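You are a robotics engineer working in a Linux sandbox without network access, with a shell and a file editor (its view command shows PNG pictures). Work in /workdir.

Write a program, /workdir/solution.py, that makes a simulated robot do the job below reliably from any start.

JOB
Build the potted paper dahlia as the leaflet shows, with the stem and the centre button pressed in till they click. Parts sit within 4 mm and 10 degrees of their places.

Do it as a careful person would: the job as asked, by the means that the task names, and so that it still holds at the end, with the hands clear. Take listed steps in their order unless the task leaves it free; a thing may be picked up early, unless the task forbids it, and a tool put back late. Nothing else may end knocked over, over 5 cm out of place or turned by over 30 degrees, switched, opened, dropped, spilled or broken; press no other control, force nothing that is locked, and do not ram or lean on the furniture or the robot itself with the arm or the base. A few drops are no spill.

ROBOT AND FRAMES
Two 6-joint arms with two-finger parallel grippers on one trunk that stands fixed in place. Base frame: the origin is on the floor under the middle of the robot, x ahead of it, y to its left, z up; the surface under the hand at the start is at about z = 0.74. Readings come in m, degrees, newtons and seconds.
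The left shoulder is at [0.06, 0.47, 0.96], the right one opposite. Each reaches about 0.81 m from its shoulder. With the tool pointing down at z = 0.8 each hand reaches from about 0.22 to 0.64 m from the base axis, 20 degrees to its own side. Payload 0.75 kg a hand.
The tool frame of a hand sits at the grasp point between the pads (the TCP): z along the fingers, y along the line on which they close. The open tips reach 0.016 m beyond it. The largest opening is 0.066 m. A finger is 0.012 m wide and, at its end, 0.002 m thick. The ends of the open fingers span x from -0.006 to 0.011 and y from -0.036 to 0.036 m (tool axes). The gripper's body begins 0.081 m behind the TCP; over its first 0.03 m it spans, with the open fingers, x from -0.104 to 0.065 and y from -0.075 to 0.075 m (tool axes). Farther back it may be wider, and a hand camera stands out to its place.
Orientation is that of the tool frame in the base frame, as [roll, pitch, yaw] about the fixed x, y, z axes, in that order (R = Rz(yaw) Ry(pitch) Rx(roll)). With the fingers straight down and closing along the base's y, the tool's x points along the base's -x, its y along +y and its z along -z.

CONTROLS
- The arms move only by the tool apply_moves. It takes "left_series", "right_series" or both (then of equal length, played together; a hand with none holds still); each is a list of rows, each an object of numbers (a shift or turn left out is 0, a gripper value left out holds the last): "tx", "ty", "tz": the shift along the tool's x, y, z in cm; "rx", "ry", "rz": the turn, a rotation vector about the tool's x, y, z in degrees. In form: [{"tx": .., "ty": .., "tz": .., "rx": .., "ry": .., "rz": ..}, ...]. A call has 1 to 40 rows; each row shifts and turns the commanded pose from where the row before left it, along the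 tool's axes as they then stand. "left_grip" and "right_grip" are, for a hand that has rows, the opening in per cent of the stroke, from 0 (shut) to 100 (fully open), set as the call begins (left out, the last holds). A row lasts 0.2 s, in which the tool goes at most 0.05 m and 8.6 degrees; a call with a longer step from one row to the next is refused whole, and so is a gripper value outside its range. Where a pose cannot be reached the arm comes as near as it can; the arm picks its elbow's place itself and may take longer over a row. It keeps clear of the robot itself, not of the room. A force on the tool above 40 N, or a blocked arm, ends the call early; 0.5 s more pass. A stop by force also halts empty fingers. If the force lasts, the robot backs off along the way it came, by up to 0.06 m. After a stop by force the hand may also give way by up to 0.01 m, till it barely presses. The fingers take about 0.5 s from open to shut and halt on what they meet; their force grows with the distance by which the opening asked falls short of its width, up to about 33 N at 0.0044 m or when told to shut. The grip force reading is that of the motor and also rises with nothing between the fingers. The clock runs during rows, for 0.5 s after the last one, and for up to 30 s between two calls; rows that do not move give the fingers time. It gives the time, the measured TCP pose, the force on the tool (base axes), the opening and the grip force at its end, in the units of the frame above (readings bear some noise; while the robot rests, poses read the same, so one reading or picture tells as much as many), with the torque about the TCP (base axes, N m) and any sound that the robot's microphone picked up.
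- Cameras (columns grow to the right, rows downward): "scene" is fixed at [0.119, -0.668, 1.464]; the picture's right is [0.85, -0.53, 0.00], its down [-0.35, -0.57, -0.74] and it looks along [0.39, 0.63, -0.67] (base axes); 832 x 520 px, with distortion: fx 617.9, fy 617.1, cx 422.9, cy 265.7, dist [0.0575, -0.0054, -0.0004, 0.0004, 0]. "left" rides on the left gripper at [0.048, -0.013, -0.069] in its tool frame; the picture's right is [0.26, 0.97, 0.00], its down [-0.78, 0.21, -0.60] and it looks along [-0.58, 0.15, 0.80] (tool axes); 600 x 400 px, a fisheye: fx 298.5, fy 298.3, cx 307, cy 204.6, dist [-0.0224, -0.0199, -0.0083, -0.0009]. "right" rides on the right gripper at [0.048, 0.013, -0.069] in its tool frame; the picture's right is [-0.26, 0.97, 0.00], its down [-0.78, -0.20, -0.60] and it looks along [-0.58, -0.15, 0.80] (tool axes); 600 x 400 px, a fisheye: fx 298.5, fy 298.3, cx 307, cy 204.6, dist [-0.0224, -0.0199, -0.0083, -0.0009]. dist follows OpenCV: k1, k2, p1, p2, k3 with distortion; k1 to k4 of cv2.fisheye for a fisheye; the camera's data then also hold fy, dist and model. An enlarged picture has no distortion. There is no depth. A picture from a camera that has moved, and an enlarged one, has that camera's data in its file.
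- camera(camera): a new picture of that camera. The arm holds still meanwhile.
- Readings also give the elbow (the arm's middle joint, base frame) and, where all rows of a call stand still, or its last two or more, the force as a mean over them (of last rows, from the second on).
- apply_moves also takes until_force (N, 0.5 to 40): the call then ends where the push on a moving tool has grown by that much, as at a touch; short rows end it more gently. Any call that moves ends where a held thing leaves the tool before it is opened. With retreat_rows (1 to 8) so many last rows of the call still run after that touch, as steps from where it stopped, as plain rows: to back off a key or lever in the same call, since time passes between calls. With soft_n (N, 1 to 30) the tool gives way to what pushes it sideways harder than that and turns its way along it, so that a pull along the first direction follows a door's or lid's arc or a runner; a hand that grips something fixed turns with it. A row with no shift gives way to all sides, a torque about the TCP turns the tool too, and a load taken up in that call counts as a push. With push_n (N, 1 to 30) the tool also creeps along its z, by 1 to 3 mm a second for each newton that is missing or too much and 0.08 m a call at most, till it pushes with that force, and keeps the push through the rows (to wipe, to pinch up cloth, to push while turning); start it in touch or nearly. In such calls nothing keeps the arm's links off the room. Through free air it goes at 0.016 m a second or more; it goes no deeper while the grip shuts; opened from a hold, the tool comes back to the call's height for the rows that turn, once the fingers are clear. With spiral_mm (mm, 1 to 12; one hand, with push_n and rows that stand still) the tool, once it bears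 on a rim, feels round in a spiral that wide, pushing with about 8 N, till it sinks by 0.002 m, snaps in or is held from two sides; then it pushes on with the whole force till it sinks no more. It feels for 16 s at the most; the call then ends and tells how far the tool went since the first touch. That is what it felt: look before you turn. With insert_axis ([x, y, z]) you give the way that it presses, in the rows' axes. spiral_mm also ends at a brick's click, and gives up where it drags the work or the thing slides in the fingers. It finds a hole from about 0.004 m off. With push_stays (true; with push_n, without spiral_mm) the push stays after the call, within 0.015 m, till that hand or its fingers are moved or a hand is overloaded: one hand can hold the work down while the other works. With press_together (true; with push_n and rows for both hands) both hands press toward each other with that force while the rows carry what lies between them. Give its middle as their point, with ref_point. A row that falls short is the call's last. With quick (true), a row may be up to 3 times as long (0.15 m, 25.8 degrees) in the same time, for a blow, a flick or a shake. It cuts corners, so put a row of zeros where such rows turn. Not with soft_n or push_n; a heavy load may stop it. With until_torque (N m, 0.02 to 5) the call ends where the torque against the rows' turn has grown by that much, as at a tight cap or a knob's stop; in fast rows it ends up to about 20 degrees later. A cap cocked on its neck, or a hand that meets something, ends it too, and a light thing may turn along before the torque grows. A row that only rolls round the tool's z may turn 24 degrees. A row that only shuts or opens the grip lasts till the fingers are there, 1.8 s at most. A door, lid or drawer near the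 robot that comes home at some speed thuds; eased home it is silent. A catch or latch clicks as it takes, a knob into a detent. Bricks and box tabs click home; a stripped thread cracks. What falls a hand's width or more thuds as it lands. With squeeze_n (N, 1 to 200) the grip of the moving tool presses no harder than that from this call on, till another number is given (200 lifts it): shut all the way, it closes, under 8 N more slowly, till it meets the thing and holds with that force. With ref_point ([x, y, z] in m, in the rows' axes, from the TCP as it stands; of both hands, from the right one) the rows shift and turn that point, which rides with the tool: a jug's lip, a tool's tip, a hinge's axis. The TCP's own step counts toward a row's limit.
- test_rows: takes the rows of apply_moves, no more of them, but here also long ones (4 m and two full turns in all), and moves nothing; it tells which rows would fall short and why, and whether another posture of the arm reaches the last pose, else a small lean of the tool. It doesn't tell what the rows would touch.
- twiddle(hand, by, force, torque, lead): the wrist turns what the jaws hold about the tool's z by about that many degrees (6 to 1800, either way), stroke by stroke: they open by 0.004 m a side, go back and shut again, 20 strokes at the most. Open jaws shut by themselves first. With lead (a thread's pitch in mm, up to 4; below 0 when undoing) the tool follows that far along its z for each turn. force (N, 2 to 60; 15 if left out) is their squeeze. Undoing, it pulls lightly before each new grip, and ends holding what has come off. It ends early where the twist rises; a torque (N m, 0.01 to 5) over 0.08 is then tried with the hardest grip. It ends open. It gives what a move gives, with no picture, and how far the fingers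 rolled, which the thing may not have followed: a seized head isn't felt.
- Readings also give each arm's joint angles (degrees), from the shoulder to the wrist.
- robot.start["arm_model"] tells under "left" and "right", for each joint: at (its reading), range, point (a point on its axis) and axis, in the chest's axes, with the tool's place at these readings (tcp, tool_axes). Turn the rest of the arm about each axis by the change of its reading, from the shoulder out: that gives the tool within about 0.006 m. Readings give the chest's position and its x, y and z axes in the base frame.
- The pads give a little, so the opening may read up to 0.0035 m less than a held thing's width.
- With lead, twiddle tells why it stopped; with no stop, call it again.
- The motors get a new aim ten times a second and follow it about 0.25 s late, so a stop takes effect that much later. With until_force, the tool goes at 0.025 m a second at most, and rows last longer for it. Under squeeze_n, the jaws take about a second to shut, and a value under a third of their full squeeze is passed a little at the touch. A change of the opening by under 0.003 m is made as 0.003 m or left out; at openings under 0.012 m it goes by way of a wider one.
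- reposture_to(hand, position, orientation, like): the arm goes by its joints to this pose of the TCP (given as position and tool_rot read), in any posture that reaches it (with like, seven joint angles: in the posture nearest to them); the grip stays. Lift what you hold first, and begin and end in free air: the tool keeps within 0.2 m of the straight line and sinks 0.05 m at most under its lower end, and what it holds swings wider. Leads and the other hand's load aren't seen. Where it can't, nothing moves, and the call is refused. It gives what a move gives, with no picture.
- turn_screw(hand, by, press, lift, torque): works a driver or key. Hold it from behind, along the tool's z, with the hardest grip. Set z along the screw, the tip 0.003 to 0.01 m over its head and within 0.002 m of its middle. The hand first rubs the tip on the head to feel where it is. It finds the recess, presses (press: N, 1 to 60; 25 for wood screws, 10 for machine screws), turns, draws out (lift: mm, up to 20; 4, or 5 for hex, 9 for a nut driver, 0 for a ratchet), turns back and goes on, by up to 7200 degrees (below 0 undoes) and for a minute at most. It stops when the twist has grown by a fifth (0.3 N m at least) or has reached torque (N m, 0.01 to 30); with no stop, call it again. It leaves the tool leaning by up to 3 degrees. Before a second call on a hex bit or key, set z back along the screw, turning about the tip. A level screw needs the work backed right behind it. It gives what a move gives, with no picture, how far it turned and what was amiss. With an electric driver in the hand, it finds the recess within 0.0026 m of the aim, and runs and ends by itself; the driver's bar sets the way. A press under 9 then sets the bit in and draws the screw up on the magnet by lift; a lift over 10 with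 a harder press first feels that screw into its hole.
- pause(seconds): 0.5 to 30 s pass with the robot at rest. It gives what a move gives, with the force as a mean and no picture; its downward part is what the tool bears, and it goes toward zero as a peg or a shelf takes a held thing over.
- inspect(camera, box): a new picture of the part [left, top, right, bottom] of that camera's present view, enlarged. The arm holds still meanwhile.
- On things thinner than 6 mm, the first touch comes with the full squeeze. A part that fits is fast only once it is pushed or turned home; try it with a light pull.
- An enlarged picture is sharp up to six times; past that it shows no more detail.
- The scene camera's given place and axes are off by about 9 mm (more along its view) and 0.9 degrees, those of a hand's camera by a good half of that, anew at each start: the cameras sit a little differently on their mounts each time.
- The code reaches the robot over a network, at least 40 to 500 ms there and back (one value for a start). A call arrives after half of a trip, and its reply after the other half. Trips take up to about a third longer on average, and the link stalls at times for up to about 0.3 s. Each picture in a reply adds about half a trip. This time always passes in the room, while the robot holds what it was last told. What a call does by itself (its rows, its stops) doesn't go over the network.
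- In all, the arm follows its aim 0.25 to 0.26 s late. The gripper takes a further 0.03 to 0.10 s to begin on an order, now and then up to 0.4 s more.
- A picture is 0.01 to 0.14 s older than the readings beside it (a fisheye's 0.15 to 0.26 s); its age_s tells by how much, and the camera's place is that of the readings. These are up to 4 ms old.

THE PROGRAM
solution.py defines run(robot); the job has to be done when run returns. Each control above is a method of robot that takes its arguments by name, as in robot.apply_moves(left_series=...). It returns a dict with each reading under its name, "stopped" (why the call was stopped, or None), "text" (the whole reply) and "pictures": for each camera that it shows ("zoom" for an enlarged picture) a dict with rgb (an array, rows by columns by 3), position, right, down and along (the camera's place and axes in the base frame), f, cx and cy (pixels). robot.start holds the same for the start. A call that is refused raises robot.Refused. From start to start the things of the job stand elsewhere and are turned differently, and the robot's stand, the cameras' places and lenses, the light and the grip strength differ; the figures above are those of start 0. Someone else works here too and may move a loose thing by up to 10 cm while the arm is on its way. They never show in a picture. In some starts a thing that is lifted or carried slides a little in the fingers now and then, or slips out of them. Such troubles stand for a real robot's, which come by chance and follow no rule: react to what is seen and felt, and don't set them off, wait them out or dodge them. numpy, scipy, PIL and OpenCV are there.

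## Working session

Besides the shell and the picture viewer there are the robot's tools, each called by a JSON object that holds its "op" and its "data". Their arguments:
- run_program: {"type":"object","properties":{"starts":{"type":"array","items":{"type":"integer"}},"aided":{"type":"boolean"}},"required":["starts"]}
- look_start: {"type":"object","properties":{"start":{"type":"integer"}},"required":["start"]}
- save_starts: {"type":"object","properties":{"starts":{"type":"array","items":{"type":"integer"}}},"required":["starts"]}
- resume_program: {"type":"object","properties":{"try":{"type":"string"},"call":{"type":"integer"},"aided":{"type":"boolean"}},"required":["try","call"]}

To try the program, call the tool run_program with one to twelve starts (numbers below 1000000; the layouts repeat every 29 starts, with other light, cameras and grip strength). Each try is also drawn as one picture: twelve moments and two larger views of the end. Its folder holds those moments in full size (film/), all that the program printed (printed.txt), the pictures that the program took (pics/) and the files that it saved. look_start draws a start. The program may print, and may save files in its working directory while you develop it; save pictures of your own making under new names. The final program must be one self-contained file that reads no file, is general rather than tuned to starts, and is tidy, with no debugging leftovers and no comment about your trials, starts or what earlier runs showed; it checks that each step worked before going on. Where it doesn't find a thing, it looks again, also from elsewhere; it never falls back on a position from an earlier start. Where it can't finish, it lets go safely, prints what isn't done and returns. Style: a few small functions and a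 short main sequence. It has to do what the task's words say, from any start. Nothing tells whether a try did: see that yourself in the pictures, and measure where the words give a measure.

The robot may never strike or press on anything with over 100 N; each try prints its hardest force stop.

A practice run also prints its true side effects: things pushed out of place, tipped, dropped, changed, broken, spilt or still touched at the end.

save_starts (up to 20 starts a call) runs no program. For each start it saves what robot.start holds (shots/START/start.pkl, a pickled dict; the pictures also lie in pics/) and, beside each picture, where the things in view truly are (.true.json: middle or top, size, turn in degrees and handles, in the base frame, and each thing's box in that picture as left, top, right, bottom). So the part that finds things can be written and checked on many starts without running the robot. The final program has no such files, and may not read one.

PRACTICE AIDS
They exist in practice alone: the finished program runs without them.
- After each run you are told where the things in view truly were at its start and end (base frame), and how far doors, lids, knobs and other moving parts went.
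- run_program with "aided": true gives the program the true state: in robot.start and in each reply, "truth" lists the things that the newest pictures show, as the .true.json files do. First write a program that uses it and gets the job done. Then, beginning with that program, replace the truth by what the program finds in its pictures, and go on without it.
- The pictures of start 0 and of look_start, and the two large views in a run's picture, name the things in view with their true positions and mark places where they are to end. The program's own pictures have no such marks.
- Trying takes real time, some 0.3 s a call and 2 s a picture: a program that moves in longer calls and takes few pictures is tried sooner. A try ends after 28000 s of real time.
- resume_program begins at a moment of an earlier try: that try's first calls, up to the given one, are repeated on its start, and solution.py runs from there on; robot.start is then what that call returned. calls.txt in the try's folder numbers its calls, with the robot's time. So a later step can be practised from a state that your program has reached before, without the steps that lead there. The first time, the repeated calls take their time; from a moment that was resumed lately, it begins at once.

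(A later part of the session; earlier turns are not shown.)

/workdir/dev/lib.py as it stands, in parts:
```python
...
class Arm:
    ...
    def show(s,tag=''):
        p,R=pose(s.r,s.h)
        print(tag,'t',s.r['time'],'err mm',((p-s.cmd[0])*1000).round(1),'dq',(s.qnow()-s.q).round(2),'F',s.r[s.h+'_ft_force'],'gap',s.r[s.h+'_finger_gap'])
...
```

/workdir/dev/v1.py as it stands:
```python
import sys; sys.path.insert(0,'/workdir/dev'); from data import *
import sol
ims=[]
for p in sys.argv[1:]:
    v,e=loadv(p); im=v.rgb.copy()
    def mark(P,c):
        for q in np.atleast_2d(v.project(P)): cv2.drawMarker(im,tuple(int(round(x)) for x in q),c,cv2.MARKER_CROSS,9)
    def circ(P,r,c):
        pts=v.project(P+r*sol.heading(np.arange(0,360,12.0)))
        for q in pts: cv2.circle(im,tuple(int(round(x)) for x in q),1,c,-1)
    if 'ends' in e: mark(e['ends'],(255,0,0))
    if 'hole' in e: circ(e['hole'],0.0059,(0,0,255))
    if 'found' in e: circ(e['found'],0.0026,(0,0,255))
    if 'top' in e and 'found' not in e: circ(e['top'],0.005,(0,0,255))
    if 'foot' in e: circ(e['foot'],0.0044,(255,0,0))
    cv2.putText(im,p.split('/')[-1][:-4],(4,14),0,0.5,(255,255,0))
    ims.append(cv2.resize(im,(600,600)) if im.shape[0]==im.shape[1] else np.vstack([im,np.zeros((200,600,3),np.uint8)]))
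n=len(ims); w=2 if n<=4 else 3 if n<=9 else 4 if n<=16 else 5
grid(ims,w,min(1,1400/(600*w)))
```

{"op": "run_program", "data": {"starts": [1,3,5,6,7]}}

```text
start 1: the program ran to its end; ended at 732 s after 595 calls; force stops 0; side effects: none; picture: runs/025_start1/film.png
truly, at the start (base frame, m): weighted clay pot middle [0.457, 0.021, 0.765], turned -91.0 degrees; felt soil disc middle [0.342, 0.018, 0.745], turned 107.0 degrees; stem sleeve middle [0.339, -0.105, 0.75], turned -48.0 degrees; large leaf pair middle [0.582, 0.194, 0.746], turned 86.0 degrees; stem sleeve middle [0.497, 0.161, 0.75], turned -167.0 degrees; small leaf pair middle [0.466, -0.249, 0.746], turned -102.0 degrees; stem sleeve middle [0.267, -0.013, 0.75], turned -40.0 degrees; star calyx middle [0.258, 0.078, 0.746], turned 108.0 degrees; crimson petal ring middle [0.353, 0.26, 0.745], turned -83.0 degrees; dark pink petal ring middle [0.621, -0.246, 0.746], turned 10.0 degrees; rose pink petal ring middle [0.294, -0.222, 0.748], turned -95.0 degrees; coral petal ring middle [0.486, 0.266, 0.749], turned -2.0 degrees; peach petal ring middle [0.494, -0.127, 0.749], turned -163.0 degrees; cream petal ring middle [0.443, 0.144, 0.749], turned 81.0 degrees; stamen ring middle [0.269, -0.058, 0.745], turned -131.0 degrees; flower stem middle [0.567, 0.004, 0.858], turned -11.0 degrees
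truly, at the end (base frame, m): weighted clay pot middle [0.457, 0.022, 0.765], turned -91.0 degrees; felt soil disc middle [0.456, 0.022, 0.795], turned 124.0 degrees; stem sleeve middle [0.34, -0.099, 0.75], turned -56.0 degrees; large leaf pair middle [0.582, 0.194, 0.746], turned 86.0 degrees; stem sleeve middle [0.497, 0.161, 0.75], turned -167.0 degrees; small leaf pair middle [0.466, -0.249, 0.746], turned -102.0 degrees; stem sleeve middle [0.267, -0.013, 0.75], turned -40.0 degrees; star calyx middle [0.258, 0.078, 0.746], turned 108.0 degrees; crimson petal ring middle [0.353, 0.26, 0.745], turned -83.0 degrees; dark pink petal ring middle [0.621, -0.246, 0.746], turned 10.0 degrees; rose pink petal ring middle [0.294, -0.222, 0.748], turned -95.0 degrees; coral petal ring middle [0.486, 0.266, 0.749], turned -2.0 degrees; peach petal ring middle [0.494, -0.127, 0.749], turned -163.0 degrees; cream petal ring middle [0.443, 0.144, 0.749], turned 81.0 degrees; stamen ring middle [0.269, -0.058, 0.745], turned -131.0 degrees; flower stem middle [0.457, 0.022, 0.866], turned -19.0 degrees
Starting over, because the left arm does not reach there.
Starting over, because the left arm does not reach there.
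Starting over, because the left arm does not reach there.
Starting over, because the left arm does not reach there.
Starting over, because the left arm does not reach there.
Not done: sleeve, large leaves, sleeve, small leaves, sleeve, calyx, crimson ring, dark pink ring, rose pink ring, coral ring, peach ring, cream ring, stamen ring, button.

start 3: the program ran to its end; ended at 984 s after 795 calls; force stops 0; side effects: none; picture: runs/025_start3/film.png
truly, at the start (base frame, m): weighted clay pot middle [0.434, 0.071, 0.765], turned 98.0 degrees; felt soil disc middle [0.223, 0.124, 0.745], turned 165.0 degrees; stem sleeve middle [0.297, -0.006, 0.75], turned -53.0 degrees; large leaf pair middle [0.538, 0.319, 0.746], turned -99.0 degrees; stem sleeve middle [0.339, 0.169, 0.75], turned -58.0 degrees; small leaf pair middle [0.371, -0.138, 0.746], turned -109.0 degrees; stem sleeve middle [0.427, 0.297, 0.75], turned -26.0 degrees; star calyx middle [0.236, 0.228, 0.746], turned 165.0 degrees; crimson petal ring middle [0.262, 0.389, 0.745], turned -90.0 degrees; dark pink petal ring middle [0.495, -0.117, 0.746], turned -71.0 degrees; rose pink petal ring middle [0.239, -0.088, 0.748], turned -75.0 degrees; coral petal ring middle [0.421, 0.391, 0.749], turned 41.0 degrees; peach petal ring middle [0.422, 0.175, 0.749], turned -93.0 degrees; cream petal ring middle [0.307, 0.1, 0.749], turned -174.0 degrees; stamen ring middle [0.532, 0.048, 0.745], turned 73.0 degrees; flower stem middle [0.54, 0.15, 0.858], turned -15.0 degrees
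truly, at the end (base frame, m): weighted clay pot middle [0.434, 0.072, 0.765], turned 97.0 degrees; felt soil disc middle [0.434, 0.072, 0.795], turned -148.0 degrees; stem sleeve middle [0.435, 0.072, 0.811], turned -13.0 degrees; large leaf pair middle [0.435, 0.072, 0.827], turned -147.0 degrees; stem sleeve middle [0.339, 0.169, 0.75], turned -58.0 degrees; small leaf pair middle [0.372, -0.14, 0.746], turned -123.0 degrees; stem sleeve middle [0.435, 0.072, 0.843], turned -14.0 degrees; star calyx middle [0.236, 0.228, 0.746], turned 165.0 degrees; crimson petal ring middle [0.262, 0.389, 0.745], turned -90.0 degrees; dark pink petal ring middle [0.495, -0.117, 0.746], turned -71.0 degrees; rose pink petal ring middle [0.239, -0.088, 0.748], turned -75.0 degrees; coral petal ring middle [0.421, 0.391, 0.749], turned 41.0 degrees; peach petal ring middle [0.422, 0.175, 0.749], turned -93.0 degrees; cream petal ring middle [0.307, 0.1, 0.749], turned -174.0 degrees; stamen ring middle [0.484, 0.277, 0.745], turned 88.0 degrees; flower stem middle [0.434, 0.072, 0.866], turned -30.0 degrees
Starting over, because the left arm does not reach there.
Starting over, because the left arm does not reach there.
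Starting over, because the left arm does not reach there.
Starting over, because the left arm does not reach there.
Starting over, because the left arm does not reach there.
Starting over, because the left arm does not reach there.
Not done: small leaves, sleeve, calyx, crimson ring, dark pink ring, rose pink ring, coral ring, peach ring, cream ring, stamen ring, button.

start 5: the program crashed; ended at 1358 s after 1159 calls; force stops 0; side effects: dh ring is still touched; picture: runs/025_start5/film.png
truly, at the start (base frame, m): weighted clay pot middle [0.341, 0.105, 0.765], turned -173.0 degrees; felt soil disc middle [0.323, -0.006, 0.745], turned -92.0 degrees; stem sleeve middle [0.469, -0.093, 0.75], turned 84.0 degrees; large leaf pair middle [0.584, 0.219, 0.746], turned -101.0 degrees; stem sleeve middle [0.437, 0.134, 0.75], turned 104.0 degrees; small leaf pair middle [0.419, -0.222, 0.746], turned -91.0 degrees; stem sleeve middle [0.456, -0.056, 0.75], turned -106.0 degrees; star calyx middle [0.251, 0.149, 0.746], turned -178.0 degrees; crimson petal ring middle [0.319, 0.284, 0.745], turned -8.0 degrees; dark pink petal ring middle [0.551, -0.22, 0.746], turned -44.0 degrees; rose pink petal ring middle [0.29, -0.117, 0.748], turned -59.0 degrees; coral petal ring middle [0.488, 0.288, 0.749], turned -179.0 degrees; peach petal ring middle [0.585, -0.055, 0.749], turned 100.0 degrees; cream petal ring middle [0.485, 0.003, 0.749], turned -1.0 degrees; stamen ring middle [0.426, 0.09, 0.745], turned -169.0 degrees; flower stem middle [0.569, 0.046, 0.858], turned 9.0 degrees
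truly, at the end (base frame, m): weighted clay pot middle [0.341, 0.105, 0.765], turned -173.0 degrees; felt soil disc middle [0.342, 0.104, 0.795], turned -125.0 degrees; stem sleeve middle [0.341, 0.105, 0.843], turned 79.0 degrees; large leaf pair middle [0.341, 0.105, 0.827], turned -118.0 degrees; stem sleeve middle [0.342, 0.104, 0.811], turned 124.0 degrees; small leaf pair middle [0.341, 0.104, 0.858], turned -28.0 degrees; crimson petal ring middle [0.341, 0.105, 0.901], turned -10.0 degrees; dark pink petal ring middle [0.341, 0.105, 0.912], turned -74.0 degrees; rose pink petal ring middle [0.341, 0.105, 0.924], turned -12.0 degrees; coral petal ring middle [0.342, 0.105, 0.935], turned -173.0 degrees; peach petal ring middle [0.585, -0.056, 1.03], turned 94.0 degrees; cream petal ring middle [0.485, 0.003, 0.749], turned -1.0 degrees; stamen ring middle [0.426, 0.09, 0.745], turned -169.0 degrees; flower stem middle [0.341, 0.105, 0.866], turned -4.0 degrees; centre button middle [0.586, 0.105, 0.749], turned -175.0 degrees; stem holder middle [0.567, 0.044, 0.757], turned -81.0 degrees
Starting over, because the right arm does not reach there.
Traceback (most recent call last):
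  File "solution.py", line 1275, in run
    clear_hands(bench)
    ~~~~~~~~~~~^^^^^^^
  File "solution.py", line 1243, in clear_hands
    arm.lift(arm.pose, TRAVEL - arm.pose[2, 3])
    ~~~~~~~~^^^^^^^^^^^^^^^^^^^^^^^^^^^^^^^^^^^
  File "solution.py", line 573, in lift
    self.step(self.above(pose, height))
    ~~~~~~~~~^^^^^^^^^^^^^^^^^^^^^^^^^^
  File "solution.py", line 545, in step
    self.drift = self.drift + 0.3 * self.miss(pose)
                                    ~~~~~~~~~^^^^^^
  File "solution.py", line 549, in miss
    return apply(self.pose - pose, self.focus)
                 ^^^^^^^^^
  File "solution.py", line 473, in pose
    return self.pose_at(self.joints)
           ~~~~~~~~~~~~^^^^^^^^^^^^^
  File "solution.py", line 476, in pose_at
    return self.base @ forward(self.hand, joints + self.offsets)[0] @ frame(PINCH)
                                          ~~~~~~~^~~~~~~~~~~~~~
TypeError: unsupported operand type(s) for +: 'NoneType' and 'float'

start 6: the program ran to its end; ended at 1268 s after 1135 calls; force stops 0; side effects: none; picture: runs/025_start6/film.png
truly, at the start (base frame, m): weighted clay pot middle [0.445, -0.025, 0.765], turned -90.0 degrees; felt soil disc middle [0.271, 0.013, 0.745], turned -118.0 degrees; stem sleeve middle [0.363, -0.083, 0.75], turned 3.0 degrees; large leaf pair middle [0.595, 0.241, 0.746], turned 82.0 degrees; stem sleeve middle [0.481, 0.064, 0.75], turned 131.0 degrees; small leaf pair middle [0.416, -0.275, 0.746], turned -90.0 degrees; stem sleeve middle [0.55, -0.091, 0.75], turned 114.0 degrees; star calyx middle [0.327, 0.1, 0.746], turned -94.0 degrees; crimson petal ring middle [0.322, 0.208, 0.745], turned -86.0 degrees; dark pink petal ring middle [0.531, -0.266, 0.746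], turned 17.0 degrees; rose pink petal ring middle [0.3, -0.26, 0.748], turned -158.0 degrees; coral petal ring middle [0.465, 0.134, 0.749], turned 1.0 degrees; peach petal ring middle [0.454, -0.135, 0.749], turned -123.0 degrees; cream petal ring middle [0.289, -0.098, 0.749], turned 142.0 degrees; stamen ring middle [0.354, 0.026, 0.745], turned -39.0 degrees; flower stem middle [0.556, 0.0, 0.858], turned -31.0 degrees
truly, at the end (base frame, m): weighted clay pot middle [0.445, -0.025, 0.765], turned -90.0 degrees; felt soil disc middle [0.444, -0.025, 0.795], turned -150.0 degrees; stem sleeve middle [0.445, -0.025, 0.875], turned 2.0 degrees; large leaf pair middle [0.445, -0.025, 0.827], turned 42.0 degrees; stem sleeve middle [0.445, -0.025, 0.843], turned 152.0 degrees; small leaf pair middle [0.445, -0.025, 0.859], turned -40.0 degrees; stem sleeve middle [0.445, -0.025, 0.811], turned 136.0 degrees; star calyx middle [0.446, -0.027, 0.891], turned -56.0 degrees; crimson petal ring middle [0.414, 0.095, 0.745], turned -61.0 degrees; dark pink petal ring middle [0.531, -0.266, 0.746], turned 17.0 degrees; rose pink petal ring middle [0.3, -0.26, 0.748], turned -158.0 degrees; coral petal ring middle [0.467, 0.137, 0.752], turned 4.0 degrees; peach petal ring middle [0.454, -0.135, 0.749], turned -123.0 degrees; cream petal ring middle [0.289, -0.098, 0.749], turned 142.0 degrees; stamen ring middle [0.354, 0.026, 0.745], turned -39.0 degrees; flower stem middle [0.445, -0.025, 0.866], turned -37.0 degrees
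Starting over, because the small leaves is not in its place.
Starting over, because the left arm does not reach there.
Starting over, because the left arm does not reach there.
Starting over, because the left arm was stopped.
Not done: crimson ring, dark pink ring, rose pink ring, coral ring, peach ring, cream ring, stamen ring, button.

start 7: the program ran to its end; ended at 598 s after 280 calls; force stops 0; side effects: none; picture: runs/025_start7/film.png
truly, at the start (base frame, m): weighted clay pot middle [0.393, 0.154, 0.765], turned 0.0 degrees; felt soil disc middle [0.372, 0.054, 0.745], turned 22.0 degrees; stem sleeve middle [0.322, 0.123, 0.75], turned -172.0 degrees; large leaf pair middle [0.627, 0.358, 0.746], turned 97.0 degrees; stem sleeve middle [0.506, 0.246, 0.75], turned 100.0 degrees; small leaf pair middle [0.463, -0.04, 0.746], turned -89.0 degrees; stem sleeve middle [0.287, -0.146, 0.75], turned 12.0 degrees; star calyx middle [0.321, 0.31, 0.746], turned -112.0 degrees; crimson petal ring middle [0.344, 0.443, 0.745], turned -88.0 degrees; dark pink petal ring middle [0.578, -0.101, 0.746], turned 36.0 degrees; rose pink petal ring middle [0.366, -0.049, 0.748], turned -95.0 degrees; coral petal ring middle [0.476, 0.41, 0.749], turned -21.0 degrees; peach petal ring middle [0.63, 0.119, 0.749], turned 175.0 degrees; cream petal ring middle [0.409, 0.267, 0.749], turned -162.0 degrees; stamen ring middle [0.473, 0.191, 0.745], turned 135.0 degrees; flower stem middle [0.63, 0.22, 0.858], turned -12.0 degrees
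truly, at the end (base frame, m): weighted clay pot middle [0.393, 0.154, 0.765], turned 0.0 degrees; felt soil disc middle [0.372, 0.054, 0.745], turned 22.0 degrees; stem sleeve middle [0.322, 0.123, 0.75], turned -172.0 degrees; large leaf pair middle [0.627, 0.358, 0.746], turned 97.0 degrees; stem sleeve middle [0.506, 0.246, 0.75], turned 100.0 degrees; small leaf pair middle [0.463, -0.04, 0.746], turned -89.0 degrees; stem sleeve middle [0.287, -0.146, 0.75], turned 12.0 degrees; star calyx middle [0.321, 0.31, 0.746], turned -112.0 degrees; crimson petal ring middle [0.344, 0.443, 0.745], turned -88.0 degrees; dark pink petal ring middle [0.578, -0.101, 0.746], turned 36.0 degrees; rose pink petal ring middle [0.366, -0.049, 0.748], turned -95.0 degrees; coral petal ring middle [0.476, 0.41, 0.749], turned -21.0 degrees; peach petal ring middle [0.63, 0.119, 0.749], turned 175.0 degrees; cream petal ring middle [0.409, 0.267, 0.749], turned -162.0 degrees; stamen ring middle [0.473, 0.191, 0.745], turned 135.0 degrees; flower stem middle [0.63, 0.22, 0.858], turned -12.0 degrees
Starting over, because the stem's top is not in its place.
Starting over, because the stem's top is not in its place.
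Starting over, because the stem's top is not in its place.
Starting over, because the stem's top is not in its place.
Not done: the stem, felt disc, sleeve, large leaves, sleeve, small leaves, sleeve, calyx, crimson ring, dark pink ring, rose pink ring, coral ring, peach ring, cream ring, stamen ring, button, the last click.
```

```bash
cd /workdir; cat > dev/show.sh <<'E'
#!/bin/bash
# usage: dev/show.sh DIR  -> lines around mishaps
grep -v '^   ' $1/out.txt | sed 's/shows/s/; s/through/thr/; s/  */ /g' | cut -c1-150 | grep -B${2:-3} -E 'MISHAP|stopped' | head -${3:-24}
E
chmod +x dev/show.sh; for s in 1 3 5 6 7; do echo "--- $s"; dev/show.sh runs/025_start$s 3 20; done; tail -5 runs/025_start5/out.txt
```

```text
--- 1
323 031_hover name sleeve s 2.396 off [-0.44 1.49 -0.5 ]
330 gripped 0.013 [ 1.96 -0.95 0.2 ]
334 032_hold s 2.296 thr 1.667 moved [ 1.82 -0.95 0.58] at [ 5.68 0.08 -9.92]
339 MISHAP the left arm does not reach there
366 MISHAP the left arm does not reach there
--
504 052_hover name sleeve s 2.397 off [-0.34 1.24 -0.5 ]
511 gripped 0.0124 [-1.21 1.7 -2.28]
515 053_hold s 2.356 thr 1.655 moved [0.88 0.22 0.2 ] at [ 9.04 0.08 -10.33]
520 MISHAP the left arm does not reach there
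--
678 073_hover name sleeve s 2.413 off [-0.76 1.1 -0.77]
685 gripped 0.0124 [ 0.74 0.91 -2.61]
688 074_hold s 2.329 thr 1.652 moved [1.3 0.5 0.35] at [ 7.69 0.1 -11.67]
693 MISHAP the left arm does not reach there
720 MISHAP the left arm does not reach there
--- 3
133 019_hover name stamen ring s 1.976 off [-0.77 0.82 0.8 ]
142 gripped 0.0223 [ 0.58 0.1 -1.05]
145 020_hold s 1.726 thr 1.472 moved [ 0.93 -0.17 0.75] at [ 3.4 0.21 -7.61]
150 MISHAP the left arm does not reach there
--
966 gripped 0.015 [ 0.05 -1.31 0.01]
971 079_hold s 2.062 thr 1.579 moved [-0.4 -0.83 2.14] at [ 4.01 0.03 -8.26]
971 080_petals turn 70.58 off 0
976 MISHAP the left arm does not reach there
977 MISHAP the left arm does not reach there
979 REPLY None thud
979 MISHAP the left arm does not reach there
982 MISHAP the left arm does not reach there
984 MISHAP the left arm does not reach there
--- 5
1340 gripped 0.0166 [ 0.58 0.79 -0.11]
1345 112_hold s 1.781 thr 1.204 moved [ 0.57 1.29 -1.15] at [ 2.22 -0.13 -2.76]
1345 113_petals turn 9.573 off -6.047
1350 MISHAP the right arm does not reach there
--- 6
516 === thread small leaves right -27.02 30 17.53 30 0.369 0.05
533 052_top s 1.445 off [ 0.8 -1.5 0. ]
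550 053_hover name small leaves s 0.1718 off [-0.75 -6.92 -0.55]
550 MISHAP the small leaves is not in its place
--
750 081_hover name sleeve s 2.437 off [-2.09 0.12 0.27]
758 gripped 0.013 [ 0.44 -0.75 0.21]
761 082_hold s 2.347 thr 1.802 moved [ 0.96 -1.14 -0.52] at [ 5.81 0.19 -8.54]
766 MISHAP the left arm does not reach there
--
915 102_hover name sleeve s 2.446 off [-2.31 0.08 -0.23]
922 gripped 0.0126 [ 1. -1.76 0.96]
925 103_hold s 2.33 thr 1.848 moved [ 1.69 -2.28 0.57] at [ 6.09 0.16 -8.81]
930 MISHAP the left arm does not reach there
--
1252 139_hold s 2.073 thr 1.304 moved [-0.8 0.25 -0.45] at [ 3.01 0.32 -5.58]
1252 140_petals turn 3.972 off 0.9831
1259 turn 45.56 45 0.009262
1262 REPLY stopped in row 5 (left hand): the held thing left the tool; the commanded pose is now the measured one thud
1262 MISHAP the left arm was stopped
--- 7
105 calibration 0.3743
105 survey [0.4 0.16 0.79] [0.64 0.22 0.74] 
148 019_top s 0.9735 off [1.3 1.5 0. ]
148 MISHAP the stem's top is not in its place
258 survey [0.4 0.16 0.79] [0.64 0.22 0.74] 
294 038_top s 0.9203 off [1.6 1.8 0. ]
294 MISHAP the stem's top is not in its place
404 survey [0.4 0.16 0.79] [0.64 0.22 0.74] 
442 057_top s 0.923 off [1.7 1.6 0. ]
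442 MISHAP the stem's top is not in its place
553 survey [0.4 0.16 0.79] [0.64 0.22 0.74] 
590 076_top s 0.9237 off [1.3 1.5 0. ]
590 MISHAP the stem's top is not in its place
1332 111_hover name peach ring shows 2.302 off [-0.38 -0.99 -1.65]
1340 gripped 0.0166 [ 0.58  0.79 -0.11]
1345 112_hold shows 1.781 through 1.204 moved [ 0.57  1.29 -1.15] at [ 2.22 -0.13 -2.76]
1345 113_petals turn 9.573 off -6.047
1350 MISHAP the right arm does not reach there
```

```bash
cd /workdir; grep -v '^   ' runs/025_start5/out.txt | sed 's/shows/s/; s/through/thr/; s/  */ /g; s/top \[[^]]*\]//' | cut -c1-130 | grep -v -E 'hover|_top|_turn| turn [-0-9. ]*$' | head -130; cd runs; python ../dev/v1.py 025_start5/v/*seated.png 025_start7/v/019_top.png
```

```text
87 calibration 0.403
87 survey [0.34 0.1 0.79] [0.57 0.04 0.74] 
141 020_stem width 0.0076 s 0.9535
172 021_hole round 1.402 s 0.8369
182 022_hole round 1.168 s 0.8762
182 hole [-0.15 1.44 0. ] [ 1.74 -0.05 0. ]
203 entry [-0.55 0.96 -1.47]
221 planted False [ 1.45 -2.47 -45.39]
266 REPLY None snap
267 pressed True [-0.21 0.58 -0.67]
271 === thread felt disc right 107.3 30 74.73 30 0.2375 0.3501
313 gripped 0.0497 [ 0.69 1.02 -0.04]
317 026_hold s 1.778 thr 1.392 moved [ 0.79 0.39 -0.11] at [ 3.49 0.04 -7.18]
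335 027_hold s 1.98 thr 1.426 moved [ 0.25 -0. -0.27] at [ 3.41 0.28 -6.91]
335 028_bore s 1.353 d [-0.4 0.1 -0.7]
344 entry [-0.58 0.16 4.5 ]
354 029_hold s 1.961 thr 1.542 moved [-0. -0. -0.03] at [ 3.39 0.28 -6.88]
354 030_bore s 1.366 d [-0.2 0.2 -0.7]
363 entry [ 0.01 0.03 -0.64]
366 031_in s 1.497 d [-0.2 -0.26 0. ]
375 release True 0 [-0.09 0.43 0.9 ]
376 REPLY None thud
383 === thread sleeve left -91.7 30 -81.32 30 0.275 0.0125
428 gripped 0.0126 [ 0.7 -0.76 -0.92]
432 035_hold s 2.278 thr 1.912 moved [ 0.5 1. -0.03] at [ 4.44 0.17 -11.17]
448 036_hold s 1.996 thr 1.607 moved [ 0.1 -0.1 -0.04] at [ 4.52 0.09 -11.08]
448 037_bore s 0.8381 d [ 0.1 -0.1 -0.7]
457 entry [-0.52 0. 0. ]
463 038_in s 1.486 d [-0.02 -0.59 0. ]
472 release True 0 [-0.12 -0.13 1.1 ]
480 === thread large leaves left -60.78 30 -78.21 30 0.0875 0.025
513 gripped 0.0151 [ 1.85 -0.25 1.33]
516 042_hold s 2.155 thr 1.726 moved [ 0.29 2.09 -0.11] at [ 0.38 0.18 -6.2 ]
516 043_petals turn 78.87 off 0
534 044_hold s 1.955 thr 1.429 moved [ 0.1 -0. 0.04] at [ 0.42 0.07 -6.22]
534 045_bore s 0.8144 d [-0.1 0.3 -0.7]
543 entry [ 0.3 -0.35 0.52]
547 046_in s 1.477 d [ 0.18 -0.3 0. ]
556 release True -0.1433 [ 0.5 -0.44 -0.2 ]
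564 === thread sleeve right 83.41 30 74.78 30 0.1853 0.3717
605 gripped 0.0133 [ 0.13 0.86 -0.51]
609 050_hold s 2.346 thr 1.966 moved [ 0.1 1.26 -0.94] at [ 5.77 0.08 -8.91]
627 051_hold s 1.858 thr 1.634 moved [-0. 0. -0.05] at [ 5.74 0.08 -8.87]
627 052_bore s 0.6709 d [-0.2 -0.2 -0.7]
635 entry [0.14 0.5 1.68]
641 053_in s 1.494 d [ 0.2 -0.4 0. ]
650 release True 0 [-0.28 -0.33 -0.49]
658 === thread small leaves right -21.54 30 40.74 30 0.3659 0.4245
700 gripped 0.0146 [-0.45 1.09 -0.46]
704 057_hold s 2.164 thr 1.624 moved [1.1 0.39 0.15] at [ 5.29 -0. -5.75]
704 058_petals turn 88.89 off 0
723 059_hold s 1.802 thr 1.377 moved [-0.01 -0.09 -0.21] at [ 5.13 0.05 -5.6 ]
723 060_bore s 0.9745 d [-0.1 0. -0.7]
732 entry [0.04 0.25 1.35]
736 061_in s 1.49 d [-0.29 -0.36 0. ]
745 release True -0.01397 [0.55 0.05 0.98]
753 === thread sleeve right 8.033 30 52.8 30 0.1505 0.3423
786 gripped 0.0126 [ 0.21 0.77 -0.25]
790 065_hold s 2.312 thr 1.875 moved [0.71 0.69 0.14] at [ 6.2 0.02 -9.61]
808 066_hold s 1.855 thr 1.495 moved [ 0. -0. 0.04] at [ 6.21 0.02 -9.64]
808 067_bore s 0.4414 d [ 0.2 0. -0.7]
816 entry [0.18 0.04 1.1 ]
822 068_in s 1.492 d [-0.06 -0.61 0. ]
831 release True 0 [ 0.13 -0.18 1.44]
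839 === thread calyx left -99.63 30 -75.37 30 1.286 0.0625
878 gripped 0.0169 [ 1.61 -0.8 0.39]
882 072_hold s 1.993 thr 1.646 moved [ 1.42 0.12 -0.75] at [ 2.17 0.26 -5.52]
882 073_petals turn -35.08 off 4.188
899 074_hold s 1.81 thr 1.237 moved [0.05 0.01 0.6 ] at [ 2.47 0.19 -6.04]
899 075_bore s 0.6734 d [-0.2 -0.1 -0.7]
908 entry [-0.54 0. -0.17]
911 076_in s 1.487 d [ 0.23 -0.21 0. ]
920 release True -0.2592 [-0.1 -0.42 -0.01]
928 === thread crimson ring left -88.64 30 -81.17 30 0.5184 0.0125
960 gripped 0.0173 [ 2.16 -0.14 -0.7 ]
964 080_hold s 2.009 thr 1.414 moved [ 1.78 0.8 -1.67] at [ 1.69 0.26 -4.84]
964 081_petals turn -7.873 off -0.8089
982 082_hold s 2.122 thr 1.229 moved [-0.01 0.12 0.96] at [ 2.08 0.21 -5.73]
982 083_bore s 1.141 d [-0.1 0. -0.7]
992 entry [ 0.26 -0.68 -0.46]
994 084_in s 1.489 d [ 0.27 -0.85 0. ]
1003 release True -0.3372 [-0.06 -0.56 0.38]
1011 === thread dark pink ring right 76.82 30 74.77 30 0.275 0.3741
1055 gripped 0.0164 [ 0.77 1.58 -0.1 ]
1059 088_hold s 1.96 thr 1.141 moved [ 0.2 0.32 -2.6 ] at [ 0.67 -0.14 -3.69]
1059 089_petals turn -13.93 off 6.325
1086 090_hold s 1.787 thr 0.8132 moved [-0.02 -0.11 0.89] at [ 1.04 -0.05 -4.5 ]
1086 091_bore s 1.281 d [-0.9 0. -0.7]
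1095 entry [ 0.27 -0.27 2.14]
1098 092_in s 1.488 d [-0.91 -0.17 0. ]
1107 release True 0.1406 [-0.53 1.06 0.7 ]
1115 === thread rose pink ring left -57.53 30 -11.34 30 0.4576 0.1625
1161 gripped 0.0173 [ 0.66 -1.18 0.01]
1165 096_hold s 1.978 thr 1.206 moved [-0.81 0.69 -0.14] at [ 0.69 0.26 -5.78]
1165 097_petals turn 13.05 off -0.5749
1184 098_hold s 2.145 thr 1.301 moved [-0.1 0.02 0.14] at [ 0.68 0.26 -5.94]
1184 099_bore s 0.8402 d [-0.3 0.1 -0.7]
1192 entry [-0.24 0.25 -0.82]
1194 100_in s 1.492 d [ 1.1 -0.57 0. ]
1203 release True -0.2989 [-0.53 -0.42 -0.29]
1210 === thread coral ring left -76.13 30 -72.17 30 0.3125 0.1
1251 gripped 0.016 [ 0.55 -0.93 -0.58]
1255 104_hold s 1.791 thr 1.262 moved [-0.43 1.78 -0.32] at [ 0.17 0.24 -5.96]
1255 105_petals turn 1.726 off -11.06
1273 106_hold s 1.891 thr 0.9955 moved [ 0.1 -0.03 -3.67] at [-1.63 0.25 -2.77]
1273 107_bore s 1.242 d [-0.1 -0.1 -0.7]
1280 entry [ 0.18 -0.21 -0.42]
1282 108_in s 1.449 d [ 0.26 -0.46 0. ]
1290 release True -0.3083 [-0.37 0.24 -0.62]
1297 === thread peach ring right 70.12 30 74.72 30 0.05 0.3715
1340 gripped 0.0166 [ 0.58 0.79 -0.11]
1345 112_hold s 1.781 thr 1.204 moved [ 0.57 1.29 -1.15] at [ 2.22 -0.13 -2.76]
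1345 113_petals turn 9.573 off -6.047
1350 MISHAP the right arm does not reach there
```

View /workdir/view/a.png

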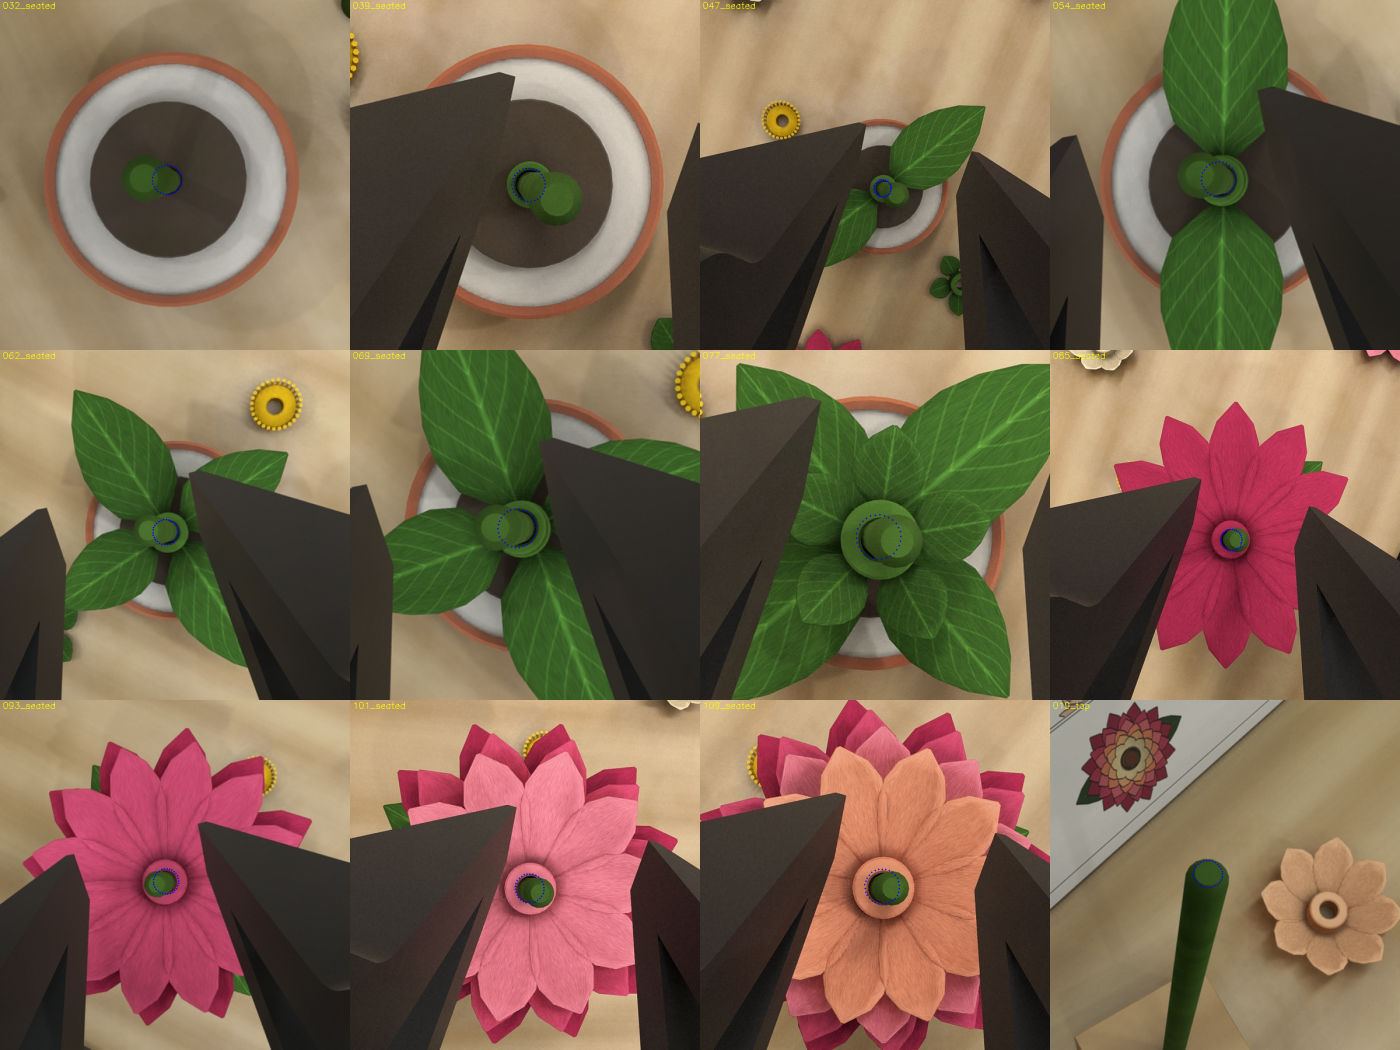

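```bash
cd /workdir/runs; python ../dev/v1.py 025_start5/v/{079_hover,080_hold,082_hold,084_in}.png 025_start5/v/{103_hover,104_hold,106_hold,108_in}.png 025_start6/v/{138_hover,139_hold,140_petals}.png; awk '$1>999 && $1<1011' 025_start5/steps.txt | cut -c1-90;  awk '$1>1250 && $1<1266' 025_start6/steps.txt | cut -c1-90; grep -n -A3 '^1[01][0-9][0-9] ' 025_start6/calls.txt | tail -3 | cut -c1-300
```

```text
999.2 l 913.0 [0.05 0.48 0.45] [-0.1  -0.5   0.06] [0.6, -0.5, 1.1] 0.0167
1000.2 l 910.1 [ 0.14 -0.34 -0.32] [-0.11 -0.41 -0.11] [-0.2, -1.0, 1.9] 0.0164
1001.1 l 908.1 [-0.38 -0.25 -0.53] [-0.09 -0.49 -0.27] [0.4, -0.1, 1.5] 0.0164
1002.0 l 906.4 [-0.1  -0.27 -0.63] [-0.1  -0.49 -0.18] [1.2, -0.3, 3.0] 0.0164
1003.0 l 904.0 [-0.06 -0.56  0.38] [-0.11 -0.4  -0.34] [0.3, -1.0, 2.2] 0.0164
1005.0 l 908.4 [-0.17  1.63 -1.45] [ 0.12 -0.15  0.21] [0.4, 0.1, -2.6] 0.0223
1005.9 l 914.4 [ 0.32  1.48 -1.03] [ 0.13 -0.16  0.15] [-0.4, -1.1, -2.3] 0.0223
1006.9 l 924.4 [ 1.4   0.85 -0.18] [ 0.22 -0.17  0.42] [-0.2, 0.2, -3.6] 0.0223
1008.0 l 944.4 [-0.43  0.57 -0.08] [-0.09  0.   -0.02] [0.5, -0.2, -2.1] 0.0223
1009.3 l 984.4 [ 1.14 -0.07 -0.17] [-0.08 -0.04  0.24] [-0.3, -0.6, -2.7] 0.0223
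1010.7 l 1025.0 [0.19 1.87 0.  ] [ 0.14 -0.1   0.18] [1.2, -0.6, -2.8] 0.0223
1250.7 l 752.1 [-5.91  3.13 -2.3 ] [ 0.35 -0.21  0.11] [1.1, 0.1, -3.4] 0.0162
1251.4 l 762.1 [-6.06  2.86 -1.44] [ 0.44 -0.06  0.13] [0.1, 0.4, -4.4] 0.0162
1252.4 l 782.1 [-6.62  2.09 -1.69] [0.34 0.33 0.16] [-0.6, -0.1, -3.6] 0.0162
1253.8 l 782.1 [-4.2   1.01 -0.1 ] [ 0.2   0.19 -0.14] [-0.2, 0.5, -2.2] 0.0162
1254.9 l 822.1 [-2.59  0.82 -1.35] [0.43 0.39 0.1 ] [-0.4, -0.6, -3.7] 0.0166
1256.3 l 882.1 [-1.85  0.15 -1.92] [0.18 0.26 0.07] [-0.3, -1.1, -2.2] 0.0162
1257.7 l 942.1 [-2.2   1.31 -1.49] [ 0.43  0.16 -0.12] [-1.0, -0.4, -2.9] 0.0162
1259.3 l 1025.0 [-0.57  0.17 -1.7 ] [ 0.18  0.22 -0.  ] [0.4, -0.9, -2.7] 0.0162
1133:1133 1264.1 s reposture_to
1134:1134 1267.2 s apply_moves
1135:1135 1268.0 s reposture_to
```

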